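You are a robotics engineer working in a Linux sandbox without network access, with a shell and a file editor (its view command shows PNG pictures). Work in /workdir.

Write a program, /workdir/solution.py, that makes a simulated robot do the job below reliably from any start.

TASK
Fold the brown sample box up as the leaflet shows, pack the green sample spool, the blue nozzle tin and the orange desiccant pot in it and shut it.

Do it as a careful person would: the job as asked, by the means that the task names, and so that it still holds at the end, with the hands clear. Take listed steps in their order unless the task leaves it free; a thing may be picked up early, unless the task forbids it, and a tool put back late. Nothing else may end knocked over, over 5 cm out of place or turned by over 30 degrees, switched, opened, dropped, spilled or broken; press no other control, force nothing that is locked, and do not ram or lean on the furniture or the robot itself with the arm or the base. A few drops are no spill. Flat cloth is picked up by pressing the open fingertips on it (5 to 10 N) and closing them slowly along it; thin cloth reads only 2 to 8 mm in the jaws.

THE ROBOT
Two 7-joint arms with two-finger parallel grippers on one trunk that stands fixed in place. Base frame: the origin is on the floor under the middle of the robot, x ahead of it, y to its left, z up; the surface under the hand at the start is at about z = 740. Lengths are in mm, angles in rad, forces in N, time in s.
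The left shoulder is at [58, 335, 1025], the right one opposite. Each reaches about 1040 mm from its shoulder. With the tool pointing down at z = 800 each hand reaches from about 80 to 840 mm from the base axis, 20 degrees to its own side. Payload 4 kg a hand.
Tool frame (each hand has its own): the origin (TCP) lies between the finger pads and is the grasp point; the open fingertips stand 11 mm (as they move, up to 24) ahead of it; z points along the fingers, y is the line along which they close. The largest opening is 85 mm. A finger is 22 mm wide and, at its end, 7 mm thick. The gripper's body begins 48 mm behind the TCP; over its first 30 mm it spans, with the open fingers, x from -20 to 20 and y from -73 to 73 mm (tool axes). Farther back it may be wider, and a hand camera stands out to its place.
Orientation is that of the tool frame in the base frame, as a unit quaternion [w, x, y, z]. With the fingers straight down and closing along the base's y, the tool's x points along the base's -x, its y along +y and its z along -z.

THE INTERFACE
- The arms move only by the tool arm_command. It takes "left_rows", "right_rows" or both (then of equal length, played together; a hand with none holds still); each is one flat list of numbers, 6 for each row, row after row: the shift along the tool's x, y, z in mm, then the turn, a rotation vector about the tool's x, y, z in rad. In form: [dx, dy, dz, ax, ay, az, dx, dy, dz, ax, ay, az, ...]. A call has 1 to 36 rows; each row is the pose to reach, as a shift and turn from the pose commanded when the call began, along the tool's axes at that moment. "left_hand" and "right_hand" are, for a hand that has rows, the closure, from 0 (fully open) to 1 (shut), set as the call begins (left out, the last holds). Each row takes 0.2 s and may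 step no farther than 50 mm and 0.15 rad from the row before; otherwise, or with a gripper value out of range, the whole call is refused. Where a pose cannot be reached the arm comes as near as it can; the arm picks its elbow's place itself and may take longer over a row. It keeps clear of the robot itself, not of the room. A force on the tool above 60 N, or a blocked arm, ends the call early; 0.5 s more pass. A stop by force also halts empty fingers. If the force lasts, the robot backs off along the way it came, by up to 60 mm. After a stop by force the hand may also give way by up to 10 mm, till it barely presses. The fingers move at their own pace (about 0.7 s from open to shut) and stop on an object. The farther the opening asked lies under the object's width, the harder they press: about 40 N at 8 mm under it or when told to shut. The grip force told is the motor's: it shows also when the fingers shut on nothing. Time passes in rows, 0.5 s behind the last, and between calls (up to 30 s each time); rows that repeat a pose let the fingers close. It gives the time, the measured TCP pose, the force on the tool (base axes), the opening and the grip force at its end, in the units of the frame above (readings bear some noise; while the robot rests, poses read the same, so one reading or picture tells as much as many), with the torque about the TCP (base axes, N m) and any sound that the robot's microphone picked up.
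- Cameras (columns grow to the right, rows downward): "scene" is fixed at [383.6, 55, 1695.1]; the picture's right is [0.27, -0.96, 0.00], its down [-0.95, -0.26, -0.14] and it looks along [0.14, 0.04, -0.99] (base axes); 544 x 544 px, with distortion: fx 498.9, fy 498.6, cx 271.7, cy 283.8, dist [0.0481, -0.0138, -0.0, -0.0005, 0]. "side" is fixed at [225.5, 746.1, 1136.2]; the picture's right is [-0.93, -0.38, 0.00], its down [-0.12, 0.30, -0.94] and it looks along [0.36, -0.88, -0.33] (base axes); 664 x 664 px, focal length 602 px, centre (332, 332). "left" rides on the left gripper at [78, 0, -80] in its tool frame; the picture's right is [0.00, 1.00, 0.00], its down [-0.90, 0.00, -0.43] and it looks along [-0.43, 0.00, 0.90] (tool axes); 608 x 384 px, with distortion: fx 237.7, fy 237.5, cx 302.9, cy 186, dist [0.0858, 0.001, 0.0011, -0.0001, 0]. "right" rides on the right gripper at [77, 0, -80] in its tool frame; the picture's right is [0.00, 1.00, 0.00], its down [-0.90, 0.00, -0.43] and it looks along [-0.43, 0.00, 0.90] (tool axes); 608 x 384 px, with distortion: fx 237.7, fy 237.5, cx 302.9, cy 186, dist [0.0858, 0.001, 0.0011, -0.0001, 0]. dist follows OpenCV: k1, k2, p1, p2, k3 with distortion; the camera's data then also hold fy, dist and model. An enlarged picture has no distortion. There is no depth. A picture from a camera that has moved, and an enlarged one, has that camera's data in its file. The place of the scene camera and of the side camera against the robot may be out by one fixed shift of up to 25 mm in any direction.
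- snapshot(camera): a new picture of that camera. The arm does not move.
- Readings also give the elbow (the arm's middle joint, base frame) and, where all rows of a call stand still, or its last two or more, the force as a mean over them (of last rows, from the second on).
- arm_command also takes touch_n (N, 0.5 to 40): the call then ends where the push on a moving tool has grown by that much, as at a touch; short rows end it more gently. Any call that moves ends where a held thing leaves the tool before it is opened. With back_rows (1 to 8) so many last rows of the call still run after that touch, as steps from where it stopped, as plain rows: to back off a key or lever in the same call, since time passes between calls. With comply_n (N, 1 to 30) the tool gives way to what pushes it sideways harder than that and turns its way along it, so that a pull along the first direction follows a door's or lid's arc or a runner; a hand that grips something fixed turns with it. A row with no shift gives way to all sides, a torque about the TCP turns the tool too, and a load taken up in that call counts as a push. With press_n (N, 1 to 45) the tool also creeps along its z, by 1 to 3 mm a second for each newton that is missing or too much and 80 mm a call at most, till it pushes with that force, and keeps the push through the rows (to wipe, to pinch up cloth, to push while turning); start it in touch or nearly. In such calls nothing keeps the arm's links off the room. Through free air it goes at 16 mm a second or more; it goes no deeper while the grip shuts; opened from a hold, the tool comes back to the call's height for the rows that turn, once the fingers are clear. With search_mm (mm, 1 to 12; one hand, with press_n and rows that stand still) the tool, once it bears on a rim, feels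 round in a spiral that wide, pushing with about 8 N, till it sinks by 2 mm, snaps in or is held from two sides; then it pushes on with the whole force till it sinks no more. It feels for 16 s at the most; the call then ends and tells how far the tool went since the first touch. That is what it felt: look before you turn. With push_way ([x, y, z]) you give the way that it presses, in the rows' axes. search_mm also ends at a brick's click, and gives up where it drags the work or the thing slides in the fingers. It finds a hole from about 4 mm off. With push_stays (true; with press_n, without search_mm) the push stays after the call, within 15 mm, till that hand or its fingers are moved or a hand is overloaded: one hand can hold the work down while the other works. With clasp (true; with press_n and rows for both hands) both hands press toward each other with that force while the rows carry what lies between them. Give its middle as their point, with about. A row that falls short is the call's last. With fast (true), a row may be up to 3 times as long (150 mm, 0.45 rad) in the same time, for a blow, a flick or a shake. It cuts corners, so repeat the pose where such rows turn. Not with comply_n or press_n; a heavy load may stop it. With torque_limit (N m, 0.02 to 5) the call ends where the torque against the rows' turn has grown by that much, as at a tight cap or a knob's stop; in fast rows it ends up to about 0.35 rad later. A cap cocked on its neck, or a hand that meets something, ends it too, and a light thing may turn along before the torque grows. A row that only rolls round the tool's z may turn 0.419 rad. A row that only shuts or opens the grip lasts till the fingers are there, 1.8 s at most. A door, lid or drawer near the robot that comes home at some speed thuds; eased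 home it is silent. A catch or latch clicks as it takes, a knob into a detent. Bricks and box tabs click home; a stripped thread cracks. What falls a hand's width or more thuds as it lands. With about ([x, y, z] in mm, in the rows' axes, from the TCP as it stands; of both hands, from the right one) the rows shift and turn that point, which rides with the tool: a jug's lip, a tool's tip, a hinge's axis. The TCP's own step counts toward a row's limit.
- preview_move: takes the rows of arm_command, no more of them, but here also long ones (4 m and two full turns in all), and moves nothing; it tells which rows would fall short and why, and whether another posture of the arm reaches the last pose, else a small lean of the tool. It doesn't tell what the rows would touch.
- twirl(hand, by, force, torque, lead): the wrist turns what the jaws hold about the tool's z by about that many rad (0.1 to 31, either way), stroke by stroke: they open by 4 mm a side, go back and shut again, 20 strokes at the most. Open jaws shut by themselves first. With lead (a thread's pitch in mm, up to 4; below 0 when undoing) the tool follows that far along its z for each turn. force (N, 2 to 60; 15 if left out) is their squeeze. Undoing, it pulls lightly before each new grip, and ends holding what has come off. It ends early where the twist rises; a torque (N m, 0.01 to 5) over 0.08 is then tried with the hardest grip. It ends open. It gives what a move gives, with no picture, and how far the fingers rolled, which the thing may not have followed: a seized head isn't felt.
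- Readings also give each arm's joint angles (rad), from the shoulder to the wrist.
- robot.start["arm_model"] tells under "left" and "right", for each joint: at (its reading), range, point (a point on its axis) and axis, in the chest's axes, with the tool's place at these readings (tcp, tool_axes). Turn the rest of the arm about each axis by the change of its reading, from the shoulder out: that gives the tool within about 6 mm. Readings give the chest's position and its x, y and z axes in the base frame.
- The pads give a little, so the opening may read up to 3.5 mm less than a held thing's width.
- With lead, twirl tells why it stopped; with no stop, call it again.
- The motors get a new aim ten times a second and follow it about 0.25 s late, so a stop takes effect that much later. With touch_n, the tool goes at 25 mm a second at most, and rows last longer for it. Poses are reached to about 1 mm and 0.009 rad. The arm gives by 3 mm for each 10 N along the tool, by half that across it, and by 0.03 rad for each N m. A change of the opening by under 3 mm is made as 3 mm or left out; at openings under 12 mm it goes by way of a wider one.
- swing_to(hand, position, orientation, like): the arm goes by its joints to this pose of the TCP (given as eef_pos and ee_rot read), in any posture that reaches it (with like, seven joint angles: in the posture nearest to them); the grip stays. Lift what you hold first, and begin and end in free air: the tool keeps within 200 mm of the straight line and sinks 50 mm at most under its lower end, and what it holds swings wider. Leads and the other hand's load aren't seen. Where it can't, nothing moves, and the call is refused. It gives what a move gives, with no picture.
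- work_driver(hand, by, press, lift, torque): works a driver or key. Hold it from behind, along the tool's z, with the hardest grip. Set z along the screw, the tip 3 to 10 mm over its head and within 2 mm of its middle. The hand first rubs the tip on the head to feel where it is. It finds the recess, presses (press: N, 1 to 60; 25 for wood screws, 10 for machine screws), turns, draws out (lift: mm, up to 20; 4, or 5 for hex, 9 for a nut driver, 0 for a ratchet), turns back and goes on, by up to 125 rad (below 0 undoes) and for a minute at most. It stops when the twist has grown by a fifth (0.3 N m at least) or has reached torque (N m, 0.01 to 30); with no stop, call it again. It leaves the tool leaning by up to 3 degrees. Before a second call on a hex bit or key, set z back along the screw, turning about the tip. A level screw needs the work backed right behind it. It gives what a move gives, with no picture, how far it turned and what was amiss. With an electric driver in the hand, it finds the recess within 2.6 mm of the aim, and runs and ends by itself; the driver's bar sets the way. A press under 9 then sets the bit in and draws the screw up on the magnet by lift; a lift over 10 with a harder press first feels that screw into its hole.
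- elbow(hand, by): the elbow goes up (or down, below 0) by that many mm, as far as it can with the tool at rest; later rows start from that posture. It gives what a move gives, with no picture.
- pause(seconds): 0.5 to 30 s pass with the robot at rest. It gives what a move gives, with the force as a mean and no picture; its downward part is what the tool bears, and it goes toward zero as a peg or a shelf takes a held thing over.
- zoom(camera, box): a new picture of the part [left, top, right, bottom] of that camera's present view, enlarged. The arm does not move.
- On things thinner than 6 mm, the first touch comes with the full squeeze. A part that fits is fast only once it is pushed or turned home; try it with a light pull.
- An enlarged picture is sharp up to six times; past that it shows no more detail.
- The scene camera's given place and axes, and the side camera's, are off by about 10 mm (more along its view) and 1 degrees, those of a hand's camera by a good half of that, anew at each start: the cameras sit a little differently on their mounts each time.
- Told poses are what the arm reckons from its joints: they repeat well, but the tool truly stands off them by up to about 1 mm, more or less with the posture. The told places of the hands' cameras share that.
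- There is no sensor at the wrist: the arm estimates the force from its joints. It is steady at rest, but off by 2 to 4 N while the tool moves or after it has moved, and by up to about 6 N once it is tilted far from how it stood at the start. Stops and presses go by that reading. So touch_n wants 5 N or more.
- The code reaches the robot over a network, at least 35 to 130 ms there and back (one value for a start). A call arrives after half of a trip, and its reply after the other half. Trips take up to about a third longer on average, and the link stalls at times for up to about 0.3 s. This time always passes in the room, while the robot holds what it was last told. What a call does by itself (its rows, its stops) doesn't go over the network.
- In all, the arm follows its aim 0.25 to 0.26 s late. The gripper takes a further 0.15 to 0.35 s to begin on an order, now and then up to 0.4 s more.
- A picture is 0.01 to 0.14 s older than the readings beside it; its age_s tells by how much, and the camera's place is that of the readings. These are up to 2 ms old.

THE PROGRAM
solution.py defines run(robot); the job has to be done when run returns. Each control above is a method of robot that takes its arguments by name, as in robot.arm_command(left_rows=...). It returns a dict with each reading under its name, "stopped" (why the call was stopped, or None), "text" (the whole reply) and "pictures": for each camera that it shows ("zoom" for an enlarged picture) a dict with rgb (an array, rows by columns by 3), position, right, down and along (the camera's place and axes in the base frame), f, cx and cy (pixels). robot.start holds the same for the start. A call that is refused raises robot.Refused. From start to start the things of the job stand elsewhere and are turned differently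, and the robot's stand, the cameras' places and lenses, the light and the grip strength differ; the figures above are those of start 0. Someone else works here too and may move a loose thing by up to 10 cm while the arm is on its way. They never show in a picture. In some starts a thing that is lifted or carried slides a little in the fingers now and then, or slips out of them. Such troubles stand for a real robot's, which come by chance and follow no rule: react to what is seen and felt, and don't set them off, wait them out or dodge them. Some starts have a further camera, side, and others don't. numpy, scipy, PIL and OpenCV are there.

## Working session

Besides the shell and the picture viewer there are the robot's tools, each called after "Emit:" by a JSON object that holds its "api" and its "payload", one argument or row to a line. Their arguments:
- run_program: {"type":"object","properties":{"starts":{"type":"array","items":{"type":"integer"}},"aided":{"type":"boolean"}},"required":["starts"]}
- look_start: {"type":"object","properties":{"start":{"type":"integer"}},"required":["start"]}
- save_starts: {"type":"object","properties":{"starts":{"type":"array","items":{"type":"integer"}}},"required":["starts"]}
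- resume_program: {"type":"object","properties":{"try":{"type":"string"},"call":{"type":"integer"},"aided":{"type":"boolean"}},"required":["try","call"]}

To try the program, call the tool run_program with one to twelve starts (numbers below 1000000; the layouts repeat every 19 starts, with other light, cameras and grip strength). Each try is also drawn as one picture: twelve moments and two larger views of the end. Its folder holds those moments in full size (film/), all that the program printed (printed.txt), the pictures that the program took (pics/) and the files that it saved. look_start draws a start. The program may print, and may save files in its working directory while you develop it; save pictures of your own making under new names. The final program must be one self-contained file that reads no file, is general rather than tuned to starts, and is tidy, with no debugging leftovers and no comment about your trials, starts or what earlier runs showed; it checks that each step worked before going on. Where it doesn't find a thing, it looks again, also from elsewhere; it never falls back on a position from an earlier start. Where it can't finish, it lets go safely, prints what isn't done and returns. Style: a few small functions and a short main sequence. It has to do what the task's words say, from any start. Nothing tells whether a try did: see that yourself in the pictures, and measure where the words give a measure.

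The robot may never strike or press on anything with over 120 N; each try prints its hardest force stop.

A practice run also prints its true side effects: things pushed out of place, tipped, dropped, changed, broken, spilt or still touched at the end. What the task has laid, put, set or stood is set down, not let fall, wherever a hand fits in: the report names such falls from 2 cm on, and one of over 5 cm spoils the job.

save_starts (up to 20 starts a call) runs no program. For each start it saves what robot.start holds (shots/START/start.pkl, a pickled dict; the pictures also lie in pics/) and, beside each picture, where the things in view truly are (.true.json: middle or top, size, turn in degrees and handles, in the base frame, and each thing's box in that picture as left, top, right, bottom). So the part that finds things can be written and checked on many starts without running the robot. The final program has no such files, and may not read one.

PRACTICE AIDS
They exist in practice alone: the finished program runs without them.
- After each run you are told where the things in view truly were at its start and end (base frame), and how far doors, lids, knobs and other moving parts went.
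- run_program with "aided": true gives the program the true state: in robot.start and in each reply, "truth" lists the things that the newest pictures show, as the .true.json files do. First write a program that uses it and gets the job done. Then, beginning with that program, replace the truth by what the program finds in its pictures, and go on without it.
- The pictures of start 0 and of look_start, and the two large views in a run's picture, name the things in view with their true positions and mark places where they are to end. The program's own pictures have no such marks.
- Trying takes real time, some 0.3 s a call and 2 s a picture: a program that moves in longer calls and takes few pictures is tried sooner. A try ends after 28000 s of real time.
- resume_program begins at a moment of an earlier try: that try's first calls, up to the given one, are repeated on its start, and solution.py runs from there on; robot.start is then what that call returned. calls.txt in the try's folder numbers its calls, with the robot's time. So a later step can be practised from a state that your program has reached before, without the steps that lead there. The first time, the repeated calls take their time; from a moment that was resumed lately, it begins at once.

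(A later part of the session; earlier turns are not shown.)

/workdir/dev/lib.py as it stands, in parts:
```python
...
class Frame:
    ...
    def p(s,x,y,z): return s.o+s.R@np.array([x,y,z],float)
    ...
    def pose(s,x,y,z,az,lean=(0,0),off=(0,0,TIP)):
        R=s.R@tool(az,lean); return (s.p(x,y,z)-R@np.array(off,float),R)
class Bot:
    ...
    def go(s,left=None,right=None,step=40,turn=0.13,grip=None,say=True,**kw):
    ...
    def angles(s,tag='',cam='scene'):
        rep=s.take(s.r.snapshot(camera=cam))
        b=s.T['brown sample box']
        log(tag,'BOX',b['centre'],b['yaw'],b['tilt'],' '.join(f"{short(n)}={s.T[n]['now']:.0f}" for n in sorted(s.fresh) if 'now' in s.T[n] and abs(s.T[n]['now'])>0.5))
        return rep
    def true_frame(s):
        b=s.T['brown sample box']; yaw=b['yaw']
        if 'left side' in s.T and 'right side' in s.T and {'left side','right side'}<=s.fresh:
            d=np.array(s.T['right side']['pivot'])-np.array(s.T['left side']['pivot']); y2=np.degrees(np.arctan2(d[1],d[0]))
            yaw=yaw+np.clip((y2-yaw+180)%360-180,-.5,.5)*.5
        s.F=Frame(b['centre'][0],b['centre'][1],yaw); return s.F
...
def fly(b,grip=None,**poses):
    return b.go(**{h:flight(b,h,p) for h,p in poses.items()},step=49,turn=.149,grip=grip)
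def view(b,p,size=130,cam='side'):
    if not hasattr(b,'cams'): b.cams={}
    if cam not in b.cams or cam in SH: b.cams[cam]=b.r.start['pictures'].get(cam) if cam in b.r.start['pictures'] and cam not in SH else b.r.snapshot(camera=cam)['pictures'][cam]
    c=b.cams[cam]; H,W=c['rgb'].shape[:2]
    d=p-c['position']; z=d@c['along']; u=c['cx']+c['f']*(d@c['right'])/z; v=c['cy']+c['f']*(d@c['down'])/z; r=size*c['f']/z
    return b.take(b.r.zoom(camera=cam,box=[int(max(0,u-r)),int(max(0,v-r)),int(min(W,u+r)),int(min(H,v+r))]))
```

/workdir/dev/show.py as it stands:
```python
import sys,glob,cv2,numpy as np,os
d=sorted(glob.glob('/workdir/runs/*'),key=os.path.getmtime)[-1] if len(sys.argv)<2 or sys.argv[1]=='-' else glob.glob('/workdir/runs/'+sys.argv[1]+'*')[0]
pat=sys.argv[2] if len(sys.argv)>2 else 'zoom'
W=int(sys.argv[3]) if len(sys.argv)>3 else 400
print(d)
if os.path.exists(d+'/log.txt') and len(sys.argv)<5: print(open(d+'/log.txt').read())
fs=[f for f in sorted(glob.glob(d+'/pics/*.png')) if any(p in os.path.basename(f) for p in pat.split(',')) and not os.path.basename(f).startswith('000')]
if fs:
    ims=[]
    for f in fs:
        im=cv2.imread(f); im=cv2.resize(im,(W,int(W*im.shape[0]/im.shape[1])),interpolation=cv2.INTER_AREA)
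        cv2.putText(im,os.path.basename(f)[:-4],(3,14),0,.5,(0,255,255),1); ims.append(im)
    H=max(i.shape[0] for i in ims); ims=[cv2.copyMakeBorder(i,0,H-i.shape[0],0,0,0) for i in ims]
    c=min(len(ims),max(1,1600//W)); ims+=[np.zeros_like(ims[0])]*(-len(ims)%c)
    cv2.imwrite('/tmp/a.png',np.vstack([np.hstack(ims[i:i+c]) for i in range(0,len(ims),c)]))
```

Emit:
{"api": "run_program", "payload": {
  "starts": [6],
  "aided": true
}}

```text
start 6: the program ran to its end; ended at 56 s after 45 calls; force stops 0; side effects: kit box is still touched; picture: runs/008_start6/film.png
truly, at the start (base frame, mm): brown sample box middle [473.0, 43.0, 741.0], turned -88.0 degrees; green sample spool middle [431.0, 245.0, 752.0], turned 18.0 degrees; brown sample box inside top [475.0, 43.0, 743.0], turned -88.0 degrees; blue nozzle tin middle [487.0, -153.0, 750.0], turned 33.0 degrees; orange desiccant pot middle [373.0, -145.0, 754.0], turned 95.0 degrees; brown sample box right side middle [477.0, -69.0, 741.0], turned to 0.0 degrees (shut 90.0, open 0.0); brown sample box right back ear middle [566.0, -66.0, 741.0], turned to 0.0 degrees (shut 90.0, open 0.0); brown sample box left side middle [470.0, 155.0, 741.0], turned to 0.0 degrees (shut 90.0, open 0.0); brown sample box right front ear middle [385.0, -72.0, 741.0], turned to -0.0 degrees (shut 90.0, open 0.0); brown sample box left back ear middle [559.0, 158.0, 741.0], turned to 0.0 degrees (shut 90.0, open 0.0); brown sample box right lid wing middle [653.0, -54.0, 741.0], turned to 0.0 degrees (shut 90.0, open 0.0); brown sample box left front ear middle [378.0, 152.0, 741.0], turned to -0.0 degrees (shut 90.0, open 0.0); brown sample box left lid wing middle [647.0, 151.0, 741.0],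 turned to 0.0 degrees (shut 90.0, open 0.0); brown sample box back wall middle [563.0, 46.0, 741.0], turned to -0.0 degrees (shut 90.0, open 0.0); brown sample box front wall middle [383.0, 40.0, 741.0], turned to -0.0 degrees (shut 90.0, open 0.0); brown sample box lid middle [647.0, 49.0, 741.0], turned to 0.0 degrees (shut 90.0, open 0.0)
truly, at the end (base frame, mm): brown sample box middle [475.0, 44.0, 741.0], turned -88.0 degrees; green sample spool middle [431.0, 245.0, 752.0], turned 18.0 degrees; brown sample box inside top [476.0, 44.0, 743.0], turned -88.0 degrees; blue nozzle tin middle [487.0, -153.0, 750.0], turned 33.0 degrees; orange desiccant pot middle [373.0, -145.0, 754.0], turned 95.0 degrees; brown sample box right side middle [478.0, -68.0, 742.0], turned to 0.4 degrees (shut 90.0, open 0.0); brown sample box left side middle [471.0, 156.0, 743.0], turned to 3.4 degrees (shut 90.0, open 0.0); brown sample box right back ear middle [567.0, -65.0, 742.0], turned to 0.1 degrees (shut 90.0, open 0.0); brown sample box right front ear middle [387.0, -71.0, 742.0], turned to 0.0 degrees (shut 90.0, open 0.0); brown sample box left front ear middle [380.0, 153.0, 743.0], turned to -0.0 degrees (shut 90.0, open 0.0); brown sample box left back ear middle [560.0, 159.0, 743.0], turned to 0.1 degrees (shut 90.0, open 0.0); brown sample box front wall middle [385.0, 41.0, 742.0], turned to 0.0 degrees (shut 90.0, open 0.0); brown sample box back wall middle [564.0, 47.0, 741.0], turned to 0.1 degrees (shut 90.0, open 0.0); brown sample box wall top middle [361.0, 41.0, 742.0], turned to -0.0 degrees (shut 90.0, open 0.0); brown sample box inner wall middle [338.0, 40.0, 742.0], turned to -0.0 degrees (shut 90.0, open 0.0); brown sample box right lid wing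 middle [655.0, -52.0, 741.0], turned to 0.0 degrees (shut 90.0, open 0.0)
truly, parts that move: brown sample box right side turns from 90 (shut) to 0 (open) degrees: 0 at the start, 0 to 0.4 on the way, 0.4 at the end; brown sample box right back ear turns from 90 (shut) to 0 (open) degrees: 0 at the start, 0 to 0.1 on the way, 0.1 at the end; brown sample box left side turns from 90 (shut) to 0 (open) degrees: 0 at the start, 0 to 13.7 on the way, 3.4 at the end; brown sample box right front ear turns from 90 (shut) to 0 (open) degrees: -0 at the start, -0 to -0 on the way, 0 at the end; brown sample box left back ear turns from 90 (shut) to 0 (open) degrees: 0 at the start, 0 to 0.1 on the way, 0.1 at the end; brown sample box right lid wing turns from 90 (shut) to 0 (open) degrees: 0 at the start, 0 to 0 on the way, 0 at the end; brown sample box left front ear turns from 90 (shut) to 0 (open) degrees: -0 at the start, -0 to -0 on the way, -0 at the end; brown sample box left lid wing turns from 90 (shut) to 0 (open) degrees: 0 at the start, 0 to 0 on the way, 0 at the end
```

```bash
cd /workdir; python3 dev/show.py - zoom 500 | tail -n +8
```

```text
  t11 l tip [-143.9   -0.2    0.1] err [-6.4 -0.2  0.6] F [-11.   -3.2   4.5] w 0.0
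  t12 l tip [-143.7   -0.1    4.7] err [-6.6 -0.1 -1.3] F [-10.5  -3.1  -1.6] w 0.0
 BOX [473.0, 43.0, 741.0] -88.0 0 LS=6
  t13 l tip [-142.5   -0.4   10. ] err [-7.  -0.3 -1.9] F [-9.9 -1.  -2.7] w 0.0
 BOX [473.0, 43.0, 742.0] -88.0 0 LS=14
  t15 l tip [-132.9   -0.4   17.8] err [ 0.2 -0.4  0.1] F [-1.  -3.2  1.6] w 0.0
 BOX [473.0, 43.0, 741.0] -88.0 0 LS=3
  t17 l tip [-130.4   -0.6   22.7] err [-0.1 -0.6 -0.6] F [ 0.7 -3.2  1.1] w 0.0
 BOX [473.0, 43.0, 741.0] -88.0 0 LS=3
  t18 l tip [-126.2    0.5   28.3] err [ 0.2  0.5 -0.3] F [ 0.  -2.4 -1.3] w 0.0
 BOX [473.0, 43.0, 741.0] -88.0 0 LS=3
  t19 l tip [-120.9   -0.1   31.6] err [ 0.2 -0.1 -0.7] F [-2.1 -2.9 -0.5] w 0.0
 BOX [474.0, 43.0, 741.0] -88.0 0 LS=3
  t20 l tip [-112.    -0.1   24.7] err [ 0.4 -0.1 -0.3] F [-0.4 -2.3 -1.4] w 0.0
in BOX [474.0, 43.0, 741.0] -88.0 0 LS=3
out BOX [474.0, 43.0, 741.0] -88.0 0 LS=3
  t24 l tip [-102.5   -0.4   25. ] err [-0.1 -0.4  0. ] F [-2.7 -4.   0.1] w 0.0
in BOX [474.0, 43.0, 741.0] -88.0 0 LS=3
out BOX [474.0, 43.0, 741.0] -88.0 0 LS=3
  t26 l tip [-98.1  -0.3  25.5] err [-0.7 -0.4  0.5] F [-1.7 -1.9 -0.3] w 0.0
in BOX [474.0, 44.0, 741.0] -88.0 0 LS=3
out BOX [474.0, 44.0, 741.0] -88.0 0 LS=3
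  t29 l tip [-92.7  -0.1  24.9] err [-0.3 -0.2 -0.1] F [-1.9 -2.2  0.3] w 0.0
in BOX [474.0, 44.0, 741.0] -88.0 0 LS=3
out BOX [474.0, 44.0, 741.0] -88.0 0 LS=3
  t31 l tip [-87.8   0.2  25.6] err [-0.3  0.2  0.6] F [-0.  -3.4 -1.3] w 0.0
in BOX [474.0, 44.0, 741.0] -88.0 0 LS=3
out BOX [474.0, 44.0, 741.0] -88.0 0 LS=3
  t34 l tip [-82.6   0.   24.9] err [-0.1 -0.  -0.1] F [-2.6 -2.8  0.2] w 0.0
in BOX [474.0, 44.0, 741.0] -88.0 0 LS=3
out BOX [474.0, 44.0, 741.0] -88.0 0 LS=3
later BOX [475.0, 44.0, 741.0] -88.0 0 LS=3
```

```bash
cd /workdir; cat > solution.py <<'E'
import sys; sys.path.insert(0,'/workdir/dev')
from lib import *
def run(robot):
    b=Bot(robot); F=b.true_frame()
    fly(b,left=F.pose(-147,0,100,0),right=F.pose(70,0,100,0) ,grip={'left':1,'right':1})
    b.go(left=[F.pose(-147,0,10,0)],right=[F.pose(70,0,10,0)])
    b.go(left=[F.pose(-147,0,-0.5,0)],right=[F.pose(70,0,-10,0)])
    L=41.3
    def at(u,z): return F.pose(-91.5-u-11,0,z,0)
    for k in range(2):
        b.go(left=[at(L-3,-.5),at(L-7,-.5),at(L-7,-.5),at(L-7,6),at(L-8,12),at(L-10,18),at(L+3,18),at(L+3,4),at(L+3,-.5)]); b.angles('primed')
    b.go(left=[at(L-6.5,-.5)],step=4)
    for t,d in ((10,6.5),(20,6.5),(30,6),(40,5),(50,4),(60,4)):
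        t=np.radians(t); b.go(left=[at((L-d)*np.cos(t),(L-d)*np.sin(t)-2)],step=8); b.angles()
    view(b,F.p(-100,0,40))
    for u in (10,0,-5,-10,-15,-20):
        b.go(left=[at(u,25)],step=15); b.angles('in')
        b.go(left=[at(45,25)],say=False); b.angles('out')
    view(b,F.p(-100,0,40))
    robot.pause(seconds=20); b.angles('later')
E
```

```text
(no output)
```

Emit:
{"api": "run_program", "payload": {
  "starts": [6],
  "aided": true
}}

```text
start 6: the program ran to its end; ended at 58 s after 49 calls; force stops 0; side effects: kit box is still touched; picture: runs/009_start6/film.png
truly, at the start (base frame, mm): brown sample box middle [473.0, 43.0, 741.0], turned -88.0 degrees; green sample spool middle [431.0, 245.0, 752.0], turned 18.0 degrees; brown sample box inside top [475.0, 43.0, 743.0], turned -88.0 degrees; blue nozzle tin middle [487.0, -153.0, 750.0], turned 33.0 degrees; orange desiccant pot middle [373.0, -145.0, 754.0], turned 95.0 degrees; brown sample box right side middle [477.0, -69.0, 741.0], turned to 0.0 degrees (shut 90.0, open 0.0); brown sample box right back ear middle [566.0, -66.0, 741.0], turned to 0.0 degrees (shut 90.0, open 0.0); brown sample box left side middle [470.0, 155.0, 741.0], turned to 0.0 degrees (shut 90.0, open 0.0); brown sample box right front ear middle [385.0, -72.0, 741.0], turned to -0.0 degrees (shut 90.0, open 0.0); brown sample box left back ear middle [559.0, 158.0, 741.0], turned to 0.0 degrees (shut 90.0, open 0.0); brown sample box right lid wing middle [653.0, -54.0, 741.0], turned to 0.0 degrees (shut 90.0, open 0.0); brown sample box left front ear middle [378.0, 152.0, 741.0], turned to -0.0 degrees (shut 90.0, open 0.0); brown sample box left lid wing middle [647.0, 151.0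, 741.0], turned to 0.0 degrees (shut 90.0, open 0.0); brown sample box back wall middle [563.0, 46.0, 741.0], turned to -0.0 degrees (shut 90.0, open 0.0); brown sample box front wall middle [383.0, 40.0, 741.0], turned to -0.0 degrees (shut 90.0, open 0.0); brown sample box lid middle [647.0, 49.0, 741.0], turned to 0.0 degrees (shut 90.0, open 0.0)
truly, at the end (base frame, mm): brown sample box middle [475.0, 43.0, 741.0], turned -88.0 degrees; green sample spool middle [431.0, 245.0, 752.0], turned 18.0 degrees; brown sample box inside top [476.0, 43.0, 743.0], turned -88.0 degrees; blue nozzle tin middle [487.0, -153.0, 750.0], turned 33.0 degrees; orange desiccant pot middle [373.0, -145.0, 754.0], turned 95.0 degrees; brown sample box right side middle [478.0, -69.0, 742.0], turned to 0.6 degrees (shut 90.0, open 0.0); brown sample box left side middle [471.0, 153.0, 751.0], turned to 26.7 degrees (shut 90.0, open 0.0); brown sample box right back ear middle [567.0, -66.0, 742.0], turned to 0.2 degrees (shut 90.0, open 0.0); brown sample box right front ear middle [387.0, -72.0, 742.0], turned to 0.0 degrees (shut 90.0, open 0.0); brown sample box left front ear middle [380.0, 150.0, 751.0], turned to -0.1 degrees (shut 90.0, open 0.0); brown sample box left back ear middle [560.0, 156.0, 751.0], turned to 0.0 degrees (shut 90.0, open 0.0); brown sample box back wall middle [564.0, 46.0, 742.0], turned to 0.2 degrees (shut 90.0, open 0.0); brown sample box front wall middle [385.0, 40.0, 742.0], turned to 0.0 degrees (shut 90.0, open 0.0); brown sample box wall top middle [361.0, 39.0, 742.0], turned to -0.0 degrees (shut 90.0, open 0.0); brown sample box inner wall middle [338.0, 39.0, 742.0], turned to -0.0 degrees (shut 90.0, open 0.0); brown sample box right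 lid wing middle [655.0, -53.0, 742.0], turned to -0.0 degrees (shut 90.0, open 0.0)
truly, parts that move: brown sample box right side turns from 90 (shut) to 0 (open) degrees: 0 at the start, 0 to 0.6 on the way, 0.6 at the end; brown sample box right back ear turns from 90 (shut) to 0 (open) degrees: 0 at the start, 0 to 0.2 on the way, 0.2 at the end; brown sample box left side turns from 90 (shut) to 0 (open) degrees: 0 at the start, 0 to 60.3 on the way, 26.7 at the end; brown sample box right front ear turns from 90 (shut) to 0 (open) degrees: -0 at the start, -0 to -0 on the way, 0 at the end; brown sample box left back ear turns from 90 (shut) to 0 (open) degrees: 0 at the start, 0 to 0 on the way, 0 at the end; brown sample box right lid wing turns from 90 (shut) to 0 (open) degrees: 0 at the start, 0 to 0 on the way, -0 at the end; brown sample box left front ear turns from 90 (shut) to 0 (open) degrees: -0 at the start, -0.1 to -0 on the way, -0.1 at the end; brown sample box left lid wing turns from 90 (shut) to 0 (open) degrees: 0 at the start, 0 to 0 on the way, 0 at the end
```

```bash
cd /workdir; python3 dev/show.py - zoom 500 | tail -n +8
```

```text
  t13 l tip [-146.9    0.6   -0.3] err [-0.1  0.7  0.2] F [-0.1 -3.4  2.8] w 0.0
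primed BOX [473.0, 43.0, 741.0] -88.0 0 RS=1
  t16 l tip [-147.1    0.1   -0.3] err [-0.3  0.2  0.2] F [-1.  -3.5  2.2] w 0.0
primed BOX [473.0, 43.0, 741.0] -88.0 0 LS=1 RS=1
  t17 l tip [-143.9    0.4   -0.1] err [-6.3  0.5  0.4] F [-12.   -3.3   4.2] w 0.0
  t18 l tip [-143.7    0.3    2.2] err [-6.6  0.4 -1.8] F [-9.3 -3.4 -0.9] w 0.0
 BOX [473.0, 43.0, 741.0] -88.0 0 LS=4 RS=1
  t18 l tip [-142.8    0.4    7.8] err [-7.3  0.5 -2.1] F [-10.3  -2.8  -1.9] w 0.0
 BOX [474.0, 43.0, 741.0] -88.0 0 LS=12 RS=1
  t19 l tip [-141.1    0.2   13.5] err [-7.6  0.4 -2.1] F [-11.3  -2.   -2. ] w 0.0
 BOX [473.0, 43.0, 741.0] -88.0 0 LS=21 RS=1
  t20 l tip [-138.1    0.2   20.4] err [-7.5  0.3 -0.9] F [-10.5  -2.7   0.2] w 0.0
 BOX [474.0, 43.0, 741.0] -88.0 0 LS=31 RS=1
  t21 l tip [-133.6    0.1   26.3] err [-6.8  0.2 -0.3] F [-12.8  -4.2   4.7] w 0.0
 BOX [474.0, 43.0, 741.0] -88.0 0 LS=41 RS=1
  t22 l tip [-127.7    0.6   31.8] err [-6.2  0.7  1.5] F [-9.5 -5.   4.8] w 0.0
 BOX [474.0, 43.0, 741.0] -88.0 0 LS=54 RS=1
  t23 l tip [-123.7    0.8   33.5] err [-10.8   0.9   8.5] F [-20.3  -6.6  21.4] w 0.0
in BOX [474.0, 42.0, 741.0] -88.0 0 LS=60 RS=1
out BOX [474.0, 42.0, 741.0] -88.0 0 LS=27 RS=1
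  t25 l tip [-103.1    0.4   24.5] err [-0.5  0.4 -0.5] F [-0.6 -2.7 -0.8] w 0.0
in BOX [474.0, 42.0, 741.0] -88.0 0 LS=27 RS=1
out BOX [474.0, 42.0, 741.0] -88.0 0 LS=27 RS=1
  t28 l tip [-97.5  -0.   24.6] err [ 0.1 -0.  -0.4] F [ 1.8 -4.  -0.4] w 0.0
in BOX [474.0, 42.0, 741.0] -88.0 0 LS=27 RS=1
out BOX [474.0, 42.0, 741.0] -88.0 0 LS=27 RS=1
  t30 l tip [-91.8   1.   24.6] err [ 0.8  1.  -0.4] F [-1.4 -2.  -0.9] w 0.0
in BOX [474.0, 43.0, 741.0] -88.0 0 LS=27 RS=1
out BOX [474.0, 43.0, 741.0] -88.0 0 LS=27 RS=1
  t33 l tip [-87.8   0.4  24.3] err [-0.2  0.5 -0.7] F [-1.5 -2.5 -0.4] w 0.0
in BOX [474.0, 43.0, 741.0] -88.0 0 LS=27 RS=1
out BOX [474.0, 43.0, 741.0] -88.0 0 LS=27 RS=1
  t36 l tip [-83.    0.5  24.6] err [-0.4  0.5 -0.4] F [ 1.7 -2.8 -1.1] w 0.0
in BOX [474.0, 43.0, 741.0] -88.0 0 LS=27 RS=1
out BOX [474.0, 43.0, 741.0] -88.0 0 LS=27 RS=1
later BOX [475.0, 43.0, 741.0] -88.0 0 LS=27 RS=1
```

```bash
cd /workdir; cat > solution.py <<'E'
import sys; sys.path.insert(0,'/workdir/dev')
from lib import *
def run(robot):
    b=Bot(robot); F=b.true_frame()
    fly(b,left=F.pose(-147,0,100,0),right=F.pose(80,0,100,0) ,grip={'left':1,'right':1})
    b.go(left=[F.pose(-147,0,10,0)],right=[F.pose(80,0,10,0)])
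    b.go(left=[F.pose(-147,0,-0.5,0)],right=[F.pose(80,0,-10,0)])
    L=41.3
    def at(u,z): return F.pose(-91.5-u-11,0,z,0)
    def arc(t,m=10):
        t=np.radians(t)
        if t<np.pi/2: return at(L*np.cos(t)-2,max(0,L*np.sin(t)-m))
        return at((L-m)*np.cos(t+.1)+1.5*np.sin(t),1.5+(L-m)*np.sin(t+.1)-1.5*np.cos(t))
    b.go(left=[at(L-7,-.5)],step=4)
    b.go(left=[at((L-d)*np.cos(np.radians(t)),(L-d)*np.sin(np.radians(t))-2) for t,d in ((10,7),(20,7),(30,6),(40,5),(50,4),(60,4))]); b.angles('first')
    b.go(left=[at(30,28),at(50,20)],say=False); b.angles('out')
    for T,wait in ((60,0),(90,0),(90,0),(90,10),(110,0),(130,0),(130,10),(150,0)):
        t0=b.T['left side']['now']
        b.go(left=[arc(t) for t in np.linspace(t0-5,T,8)]); b.angles('in')
        if wait: robot.pause(seconds=wait)
        b.go(left=[arc(t) for t in np.linspace(T,t0-15,4)],say=False); b.angles('  out')
        robot.pause(seconds=5); b.angles('  later')
    view(b,F.p(-100,0,40))
    robot.pause(seconds=30); b.angles('later')
    robot.pause(seconds=30); b.angles('later')
E
```

```text
(no output)
```

Emit:
{"api": "run_program", "payload": {
  "starts": [6],
  "aided": true
}}

```text
start 6: the program ran to its end; ended at 172 s after 64 calls; force stops 0; side effects: kit box is still touched; picture: runs/010_start6/film.png
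truly, at the start (base frame, mm): brown sample box middle [473.0, 43.0, 741.0], turned -88.0 degrees; green sample spool middle [431.0, 245.0, 752.0], turned 18.0 degrees; brown sample box inside top [475.0, 43.0, 743.0], turned -88.0 degrees; blue nozzle tin middle [487.0, -153.0, 750.0], turned 33.0 degrees; orange desiccant pot middle [373.0, -145.0, 754.0], turned 95.0 degrees; brown sample box right side middle [477.0, -69.0, 741.0], turned to 0.0 degrees (shut 90.0, open 0.0); brown sample box right back ear middle [566.0, -66.0, 741.0], turned to 0.0 degrees (shut 90.0, open 0.0); brown sample box left side middle [470.0, 155.0, 741.0], turned to 0.0 degrees (shut 90.0, open 0.0); brown sample box right front ear middle [385.0, -72.0, 741.0], turned to -0.0 degrees (shut 90.0, open 0.0); brown sample box left back ear middle [559.0, 158.0, 741.0], turned to 0.0 degrees (shut 90.0, open 0.0); brown sample box right lid wing middle [653.0, -54.0, 741.0], turned to 0.0 degrees (shut 90.0, open 0.0); brown sample box left front ear middle [378.0, 152.0, 741.0], turned to -0.0 degrees (shut 90.0, open 0.0); brown sample box left lid wing middle [647.0, 151.0, 741.0], turned to 0.0 degrees (shut 90.0, open 0.0); brown sample box back wall middle [563.0, 46.0, 741.0], turned to -0.0 degrees (shut 90.0, open 0.0); brown sample box front wall middle [383.0, 40.0, 741.0], turned to -0.0 degrees (shut 90.0, open 0.0); brown sample box lid middle [647.0, 49.0, 741.0], turned to 0.0 degrees (shut 90.0, open 0.0)
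truly, at the end (base frame, mm): brown sample box middle [476.0, 44.0, 741.0], turned -88.0 degrees; green sample spool middle [431.0, 245.0, 752.0], turned 18.0 degrees; brown sample box inside top [478.0, 44.0, 743.0], turned -88.0 degrees; blue nozzle tin middle [487.0, -153.0, 750.0], turned 33.0 degrees; orange desiccant pot middle [373.0, -145.0, 754.0], turned 95.0 degrees; brown sample box left side middle [473.0, 139.0, 762.0], turned to 81.5 degrees (shut 90.0, open 0.0); brown sample box right side middle [480.0, -68.0, 742.0], turned to 1.0 degrees (shut 90.0, open 0.0); brown sample box left front ear middle [382.0, 138.0, 761.0], turned to -4.4 degrees (shut 90.0, open 0.0); brown sample box right back ear middle [569.0, -65.0, 742.0], turned to 0.2 degrees (shut 90.0, open 0.0); brown sample box left back ear middle [562.0, 143.0, 761.0], turned to -4.4 degrees (shut 90.0, open 0.0); brown sample box right front ear middle [388.0, -71.0, 742.0], turned to 0.0 degrees (shut 90.0, open 0.0); brown sample box back wall middle [566.0, 47.0, 741.0], turned to 0.1 degrees (shut 90.0, open 0.0); brown sample box front wall middle [386.0, 41.0, 742.0], turned to 0.1 degrees (shut 90.0, open 0.0); brown sample box wall top middle [363.0, 41.0, 742.0], turned to -0.0 degrees (shut 90.0, open 0.0); brown sample box inner wall middle [339.0, 40.0, 742.0], turned to -0.0 degrees (shut 90.0, open 0.0); brown sample box right lid wing middle [656.0, -53.0, 742.0], turned to 0.0 degrees (shut 90.0, open 0.0)
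truly, parts that move: brown sample box right side turns from 90 (shut) to 0 (open) degrees: 0 at the start, 0 to 1.2 on the way, 1 at the end; brown sample box right back ear turns from 90 (shut) to 0 (open) degrees: 0 at the start, 0 to 0.2 on the way, 0.2 at the end; brown sample box left side turns from 90 (shut) to 0 (open) degrees: 0 at the start, -0.1 to 142.1 on the way, 81.5 at the end; brown sample box right front ear turns from 90 (shut) to 0 (open) degrees: -0 at the start, -0 to -0 on the way, 0 at the end; brown sample box left back ear turns from 90 (shut) to 0 (open) degrees: 0 at the start, -13.8 to 0.1 on the way, -4.4 at the end; brown sample box right lid wing turns from 90 (shut) to 0 (open) degrees: 0 at the start, 0 to 0 on the way, 0 at the end; brown sample box left front ear turns from 90 (shut) to 0 (open) degrees: -0 at the start, -13.8 to -0 on the way, -4.4 at the end; brown sample box left lid wing turns from 90 (shut) to 0 (open) degrees: 0 at the start, 0 to 0 on the way, 0 at the end
```

```bash
cd /workdir; python3 dev/show.py - zoom 500 | tail -n +8
```

```text
  t11 l tip [-144.    -0.5    0.1] err [-7.  -0.5  0.6] F [-11.   -4.1   4.4] w 0.0
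  t13 l tip [-128.1   -0.4   32.3] err [-6.7 -0.4  2. ] F [-12.7  -5.    7.7] w 0.0
first BOX [474.0, 42.0, 741.0] -88.0 0 LS=51 RS=1
out BOX [474.0, 42.0, 741.0] -88.0 0 LS=22 RS=1
  t16 l tip [-123.4   -0.3   25.4] err [-2.2 -0.3 -0.4] F [-6.1 -2.6 -0.8] w 0.0
in BOX [474.0, 42.0, 742.0] -88.0 0 LS=61 RS=1
  out BOX [474.0, 42.0, 741.0] -88.0 0 LS=27 RS=1
  later BOX [474.0, 43.0, 741.0] -88.0 0 LS=27 RS=1
  t26 l tip [-103.4   -0.7   32. ] err [-2.4 -0.7 -0.6] F [-6.7 -2.2 -1.9] w 0.0
in BOX [474.0, 43.0, 742.0] -88.0 1 LS=91 RS=1
  out BOX [474.0, 43.0, 741.0] -88.0 0 LS=45 RS=1
  later BOX [474.0, 43.0, 741.0] -88.0 0 LS=45 RS=1
  t35 l tip [-102.9   -0.7   32.3] err [-1.9 -0.7 -0.3] F [-4.4 -3.5 -2.9] w 0.0
in BOX [474.0, 43.0, 742.0] -88.0 1 LS=92 RS=1
  out BOX [474.0, 43.0, 741.0] -88.0 0 LS=47 RS=1
  later BOX [475.0, 43.0, 741.0] -88.0 0 LS=47 RS=1
  t45 l tip [-102.4   -0.6   31.9] err [-1.5 -0.6 -0.7] F [-6.2 -3.1 -1. ] w 0.0
in BOX [475.0, 43.0, 742.0] -88.0 0 LS=94 RS=1
  out BOX [475.0, 43.0, 741.0] -88.0 0 LS=55 RS=1
  later BOX [475.0, 43.0, 741.0] -88.0 0 LS=55 RS=1
  t65 l tip [-92.   -0.7  29.8] err [-1.6 -0.7 -0.4] F [-4.4 -1.9  0. ] w 0.0
in BOX [475.0, 43.0, 741.0] -88.0 0 LS=114 RS=1
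  out BOX [475.0, 43.0, 741.0] -88.0 0 LS=59 RS=1
  later BOX [475.0, 43.0, 741.0] -88.0 0 LS=59 RS=1
  t74 l tip [-82.7  -0.3  24.9] err [-1.3 -0.3  0.6] F [-6.5 -2.4  0.5] w 0.0
in BOX [475.0, 43.0, 741.0] -88.0 0 LS=133 RS=1
  out BOX [475.0, 43.0, 741.0] -88.0 0 LS=67 RS=1
  later BOX [475.0, 43.0, 741.0] -88.0 0 LS=67 RS=1
  t83 l tip [-82.4  -0.4  25. ] err [-1.1 -0.4  0.7] F [-6.2 -2.7 -0.1] w 0.0
in BOX [475.0, 43.0, 741.0] -88.0 0 LS=134 RS=1
  out BOX [475.0, 43.0, 741.0] -88.0 0 LS=80 RS=1
  later BOX [476.0, 43.0, 741.0] -88.0 0 LS=80 RS=1
  t103 l tip [-79.4  -0.3  21.6] err [-4.5 -0.3  5.9] F [-10.8  -7.4  11.4] w 0.0
in BOX [476.0, 43.0, 741.0] -88.0 0 LBE=-14 LFE=-14 LS=142 RS=1
  out BOX [476.0, 43.0, 741.0] -88.0 0 LBE=-4 LFE=-4 LS=82 RS=1
  later BOX [476.0, 43.0, 741.0] -88.0 0 LBE=-4 LFE=-4 LS=82 RS=1
later BOX [476.0, 44.0, 741.0] -88.0 0 LBE=-4 LFE=-4 LS=82 RS=1
later BOX [476.0, 44.0, 741.0] -88.0 0 LBE=-4 LFE=-4 LS=82 RS=1
```

```bash
cd /workdir; cat > dev/rect.py <<'E'
import cv2, numpy as np, json
def load(f):
    c={k:(np.array(v) if isinstance(v,list) else v) for k,v in json.load(open(f+'.json')).items()}; c['rgb']=cv2.imread(f+'.png')[...,::-1].copy(); return c
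def project(c,P):
    d=np.asarray(P,float)-c['position']; z=d@c['along']; x=d@c['right']/z; y=d@c['down']/z
    if 'dist' in c:
        k1,k2,p1,p2,k3=c['dist']; r2=x*x+y*y; g=1+r2*(k1+r2*(k2+r2*k3))
        x,y=x*g+2*p1*x*y+p2*(r2+2*x*x), y*g+p1*(r2+2*y*y)+2*p2*x*y
    return np.stack([c['cx']+c['f']*x,c['cy']+c.get('fy',c['f'])*y],-1)
def rectify(c,x0,y0,yaw,xr,yr,s,z=743):
    X,Y=np.meshgrid(np.arange(xr[0],xr[1],1/s),np.arange(yr[1],yr[0],-1/s)); a=np.radians(yaw)
    P=np.stack([x0+X*np.cos(a)-Y*np.sin(a),y0+X*np.sin(a)+Y*np.cos(a),np.full_like(X,z)],-1)
    uv=project(c,P).astype(np.float32); return cv2.remap(c['rgb'],uv[...,0],uv[...,1],cv2.INTER_CUBIC)
E
cat > solution.py <<'E'
import sys; sys.path.insert(0,'/workdir/dev')
from lib import *
def run(robot):
    b=Bot(robot); F=b.true_frame()
    for p in ((0,-60),(0,180),(-70,-90),(70,-90),(-70,90),(70,90),(-70,220),(70,220)):
        view(b,F.p(*p,0),160 if p[0]==0 else 85,'scene')
    fly(b,left=F.pose(-135,190,100,0),right=F.pose(75,174,100,0) ,grip={'left':1,'right':1})
    b.go(left=[F.pose(-135,190,10,0)],right=[F.pose(75,174,10,0)])
    b.go(left=[F.pose(-135,190,-0.5,0)],right=[F.pose(75,174,-10,0)])
    L=31
    def at(u,z): return F.pose(-86.8-u-11,190,z,0)
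    def arc(t,m=7):
        t=np.radians(t)
        if t<np.pi/2: return at(L*np.cos(t)-2,max(0,L*np.sin(t)-m))
        return at((L-m)*np.cos(t+.1)+1.5*np.sin(t),1.5+(L-m)*np.sin(t+.1)-1.5*np.cos(t))
    b.go(left=[at(L-7,-.5)],step=4)
    b.go(left=[at((L-d)*np.cos(np.radians(t)),(L-d)*np.sin(np.radians(t))-2) for t,d in ((10,7),(20,7),(30,6),(40,5),(50,4),(60,4))]); b.angles('first')
    b.go(left=[at(25,22),at(40,15)],say=False); b.angles('out')
    for T,wait in ((130,0),(130,3),(130,6),(130,10),(130,20),(130,30),(150,0),(165,0),(165,10)):
        t0=b.T['left lid wing']['now']
        b.go(left=[arc(t) for t in np.linspace(t0-15,T,8)]); b.angles('in')
        if wait: robot.pause(seconds=wait)
        b.go(left=[arc(t) for t in np.linspace(T,t0-15,4)],say=False); b.angles('  out')
    robot.pause(seconds=30); b.angles('later')
E
```

```text
(no output)
```

Emit:
{"api": "run_program", "payload": {
  "starts": [6],
  "aided": true
}}

```text
start 6: the program ran to its end; ended at 163 s after 61 calls; force stops 0; side effects: kit box lid is still touched; picture: runs/011_start6/film.png
truly, at the start (base frame, mm): brown sample box middle [473.0, 43.0, 741.0], turned -88.0 degrees; green sample spool middle [431.0, 245.0, 752.0], turned 18.0 degrees; brown sample box inside top [475.0, 43.0, 743.0], turned -88.0 degrees; blue nozzle tin middle [487.0, -153.0, 750.0], turned 33.0 degrees; orange desiccant pot middle [373.0, -145.0, 754.0], turned 95.0 degrees; brown sample box right side middle [477.0, -69.0, 741.0], turned to 0.0 degrees (shut 90.0, open 0.0); brown sample box right back ear middle [566.0, -66.0, 741.0], turned to 0.0 degrees (shut 90.0, open 0.0); brown sample box left side middle [470.0, 155.0, 741.0], turned to 0.0 degrees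 (shut 90.0, open 0.0); brown sample box right front ear middle [385.0, -72.0, 741.0], turned to -0.0 degrees (shut 90.0, open 0.0); brown sample box left back ear middle [559.0, 158.0, 741.0], turned to 0.0 degrees (shut 90.0, open 0.0); brown sample box right lid wing middle [653.0, -54.0, 741.0], turned to 0.0 degrees (shut 90.0, open 0.0); brown sample box left front ear middle [378.0, 152.0, 741.0], turned to -0.0 degrees (shut 90.0, open 0.0); brown sample box left lid wing middle [647.0, 151.0, 741.0], turned to 0.0 degrees (shut 90.0, open 0.0); brown sample box back wall middle [563.0, 46.0, 741.0], turned to -0.0 degrees (shut 90.0, open 0.0); brown sample box front wall middle [383.0, 40.0, 741.0], turned to -0.0 degrees (shut 90.0, open 0.0); brown sample box lid middle [647.0, 49.0, 741.0], turned to 0.0 degrees (shut 90.0, open 0.0)
truly, at the end (base frame, mm): brown sample box middle [478.0, 42.0, 742.0], turned -89.0 degrees; green sample spool middle [431.0, 245.0, 752.0], turned 18.0 degrees; brown sample box inside top [479.0, 42.0, 743.0], turned -89.0 degrees; blue nozzle tin middle [487.0, -153.0, 750.0], turned 33.0 degrees; orange desiccant pot middle [373.0, -145.0, 754.0], turned 95.0 degrees; brown sample box right lid wing middle [657.0, -56.0, 742.0], turned to 1.5 degrees (shut 90.0, open 0.0); brown sample box left lid wing middle [653.0, 131.0, 757.0], turned to 98.0 degrees (shut 90.0, open 0.0); brown sample box lid middle [652.0, 46.0, 741.0], turned to 0.1 degrees (shut 90.0, open 0.0); brown sample box right back ear middle [569.0, -68.0, 742.0], turned to 0.0 degrees (shut 90.0, open 0.0); brown sample box left back ear middle [565.0, 156.0, 742.0], turned to -0.0 degrees (shut 90.0, open 0.0); brown sample box lid flap middle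 [732.0, 48.0, 742.0], turned to 0.2 degrees (shut 90.0, open 0.0); brown sample box back wall middle [568.0, 44.0, 742.0], turned to -0.1 degrees (shut 90.0, open 0.0); brown sample box right side middle [480.0, -70.0, 742.0], turned to 1.2 degrees (shut 90.0, open 0.0); brown sample box left side middle [475.0, 155.0, 742.0], turned to -0.0 degrees (shut 90.0, open 0.0); box leaflet middle [858.0, 173.0, 873.0], turned -91.0 degrees; brown sample box right front ear middle [389.0, -71.0, 742.0], turned to -0.0 degrees (shut 90.0, open 0.0)
truly, parts that move: brown sample box right side turns from 90 (shut) to 0 (open) degrees: 0 at the start, 0 to 1.4 on the way, 1.2 at the end; brown sample box right back ear turns from 90 (shut) to 0 (open) degrees: 0 at the start, 0 to 0 on the way, 0 at the end; brown sample box left side turns from 90 (shut) to 0 (open) degrees: 0 at the start, 0 to 0 on the way, -0 at the end; brown sample box right front ear turns from 90 (shut) to 0 (open) degrees: -0 at the start, -0 to -0 on the way, -0 at the end; brown sample box left back ear turns from 90 (shut) to 0 (open) degrees: 0 at the start, 0 to 0 on the way, -0 at the end; brown sample box right lid wing turns from 90 (shut) to 0 (open) degrees: 0 at the start, 0 to 1.7 on the way, 1.5 at the end; brown sample box left front ear turns from 90 (shut) to 0 (open) degrees: -0 at the start, -0 to -0 on the way, -0 at the end; brown sample box left lid wing turns from 90 (shut) to 0 (open) degrees: 0 at the start, 0 to 163.7 on the way, 98 at the end
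```

```bash
cd /workdir; python3 dev/show.py - zoom 500 | tail -n +2; cat > /tmp/m.py <<'E'
import sys; sys.path.insert(0,'dev')
from rect import *
import glob
d=sorted(glob.glob('runs/*'))[-1]
fs=sorted(glob.glob(d+'/pics/*zoom.png'))
out=None
for f in fs:
    im=rectify(load(f[:-4]),473,43,-88,(-160,160),(-185,300),3)
    m=cv2.erode((im.sum(2)>0).astype(np.uint8),np.ones((9,9)))>0
    if out is None: out=im
    out[m]=im[m]
cv2.imwrite('/tmp/rect.png',out[...,::-1])
E
python3 /tmp/m.py
```

```text
  t9 l tip [-134.6  189.5   99.7] err [ 0.3 -0.4 -0.3] F [ 0.8 -2.7  1. ] w 0.0
  t9 r tip [ 74.6 174.2 100.6] err [-0.5  0.3  0.6] F [-0.7 -0.7  0.2] w 0.0
  t10 l tip [-134.9  190.1   10.4] err [0.1 0.2 0.4] F [ 2.4 -3.1  0. ] w 0.0
  t10 r tip [ 74.6 173.8  10.1] err [-0.4 -0.1  0.1] F [-0.8 -0.8  0.3] w 0.0
  t11 l tip [-134.7  190.     0.3] err [0.3 0.1 0.8] F [-0.8 -3.1 -1.2] w 0.0
  t11 r tip [ 74.  175.6   2.5] err [-0.9  1.5 12.5] F [ 0.9 -5.8 17.2] w 0.0
  t12 l tip [-130.3  191.6   -0.1] err [-8.2  1.6  0.4] F [-9.9 -3.6  1.4] w 0.0
  t14 l tip [-110.8  189.5   21.1] err [ 0.5 -0.4 -0.3] F [ 0.5 -3.7  0.3] w 0.0
first BOX [477.0, 41.0, 742.0] -89.0 0 LLW=7 RLW=2 RS=1
out BOX [477.0, 41.0, 742.0] -89.0 0 LLW=7 RLW=2 RS=1
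  t18 l tip [-83.6 191.2  22. ] err [-1.8  1.2  2.8] F [-3.8 -4.2  4.4] w 0.0
in BOX [477.0, 41.0, 742.0] -89.0 0 LLW=120 RLW=2 RS=1
  out BOX [477.0, 41.0, 742.0] -89.0 0 LLW=60 RLW=2 RS=1
  t22 l tip [-82.8 190.5  21.9] err [-1.   0.5  2.7] F [-6.  -4.5  4.2] w 0.0
in BOX [477.0, 41.0, 742.0] -89.0 0 LLW=122 RLW=2 RS=1
  out BOX [477.0, 41.0, 742.0] -89.0 0 LLW=70 RLW=2 RS=1
  t30 l tip [-82.8 190.1  21.4] err [-1.1  0.1  2.2] F [-4.2 -4.8  6.1] w 0.0
in BOX [477.0, 41.0, 742.0] -89.0 0 LLW=123 RLW=2 RS=1
  out BOX [477.0, 41.0, 742.0] -89.0 0 LLW=74 RLW=2 RS=1
  t40 l tip [-82.4 190.2  21.4] err [-0.6  0.2  2.2] F [-3.5 -4.7  3.4] w 0.0
in BOX [477.0, 41.0, 742.0] -89.0 0 LLW=124 RLW=2 RS=1
  out BOX [477.0, 41.0, 742.0] -89.0 0 LLW=74 RLW=2 RS=1
  t54 l tip [-82.4 190.4  21.3] err [-0.6  0.4  2.1] F [-4.2 -2.1  4.5] w 0.0
in BOX [477.0, 41.0, 742.0] -89.0 0 LLW=124 RLW=2 RS=1
  out BOX [478.0, 42.0, 742.0] -89.0 0 LLW=74 RLW=2 RS=1
  t79 l tip [-82.4 190.   20.9] err [-0.6 -0.   1.7] F [-2.5 -4.1  1.2] w 0.0
in BOX [478.0, 42.0, 742.0] -89.0 0 LLW=125 RLW=2 RS=1
  out BOX [478.0, 42.0, 742.0] -89.0 0 LLW=75 RLW=2 RS=1
  t113 l tip [-76.6 190.1  15.6] err [0.1 0.1 2.9] F [-2.3 -3.2  2.2] w 0.0
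in BOX [478.0, 42.0, 742.0] -89.0 0 LLW=145 RLW=2 RS=1
  out BOX [478.0, 42.0, 742.0] -89.0 0 LLW=79 RLW=2 RS=1
  t117 l tip [-72.4 190.2   9.4] err [2.  0.2 2.6] F [ 0.1 -3.7  2.2] w 0.0
in BOX [478.0, 42.0, 742.0] -89.0 0 LLW=162 RLW=2 RS=1
  out BOX [478.0, 42.0, 742.0] -89.0 0 LLW=85 RLW=2 RS=1
  t120 l tip [-72.7 190.5   9.1] err [1.7 0.5 2.3] F [-3.9 -5.4  3.1] w 0.0
in BOX [478.0, 42.0, 742.0] -89.0 0 LLW=163 RLW=2 RS=1
  out BOX [478.0, 42.0, 742.0] -89.0 0 LLW=98 RLW=2 RS=1
later BOX [478.0, 42.0, 742.0] -89.0 0 LLW=98 RLW=2 RS=1
```

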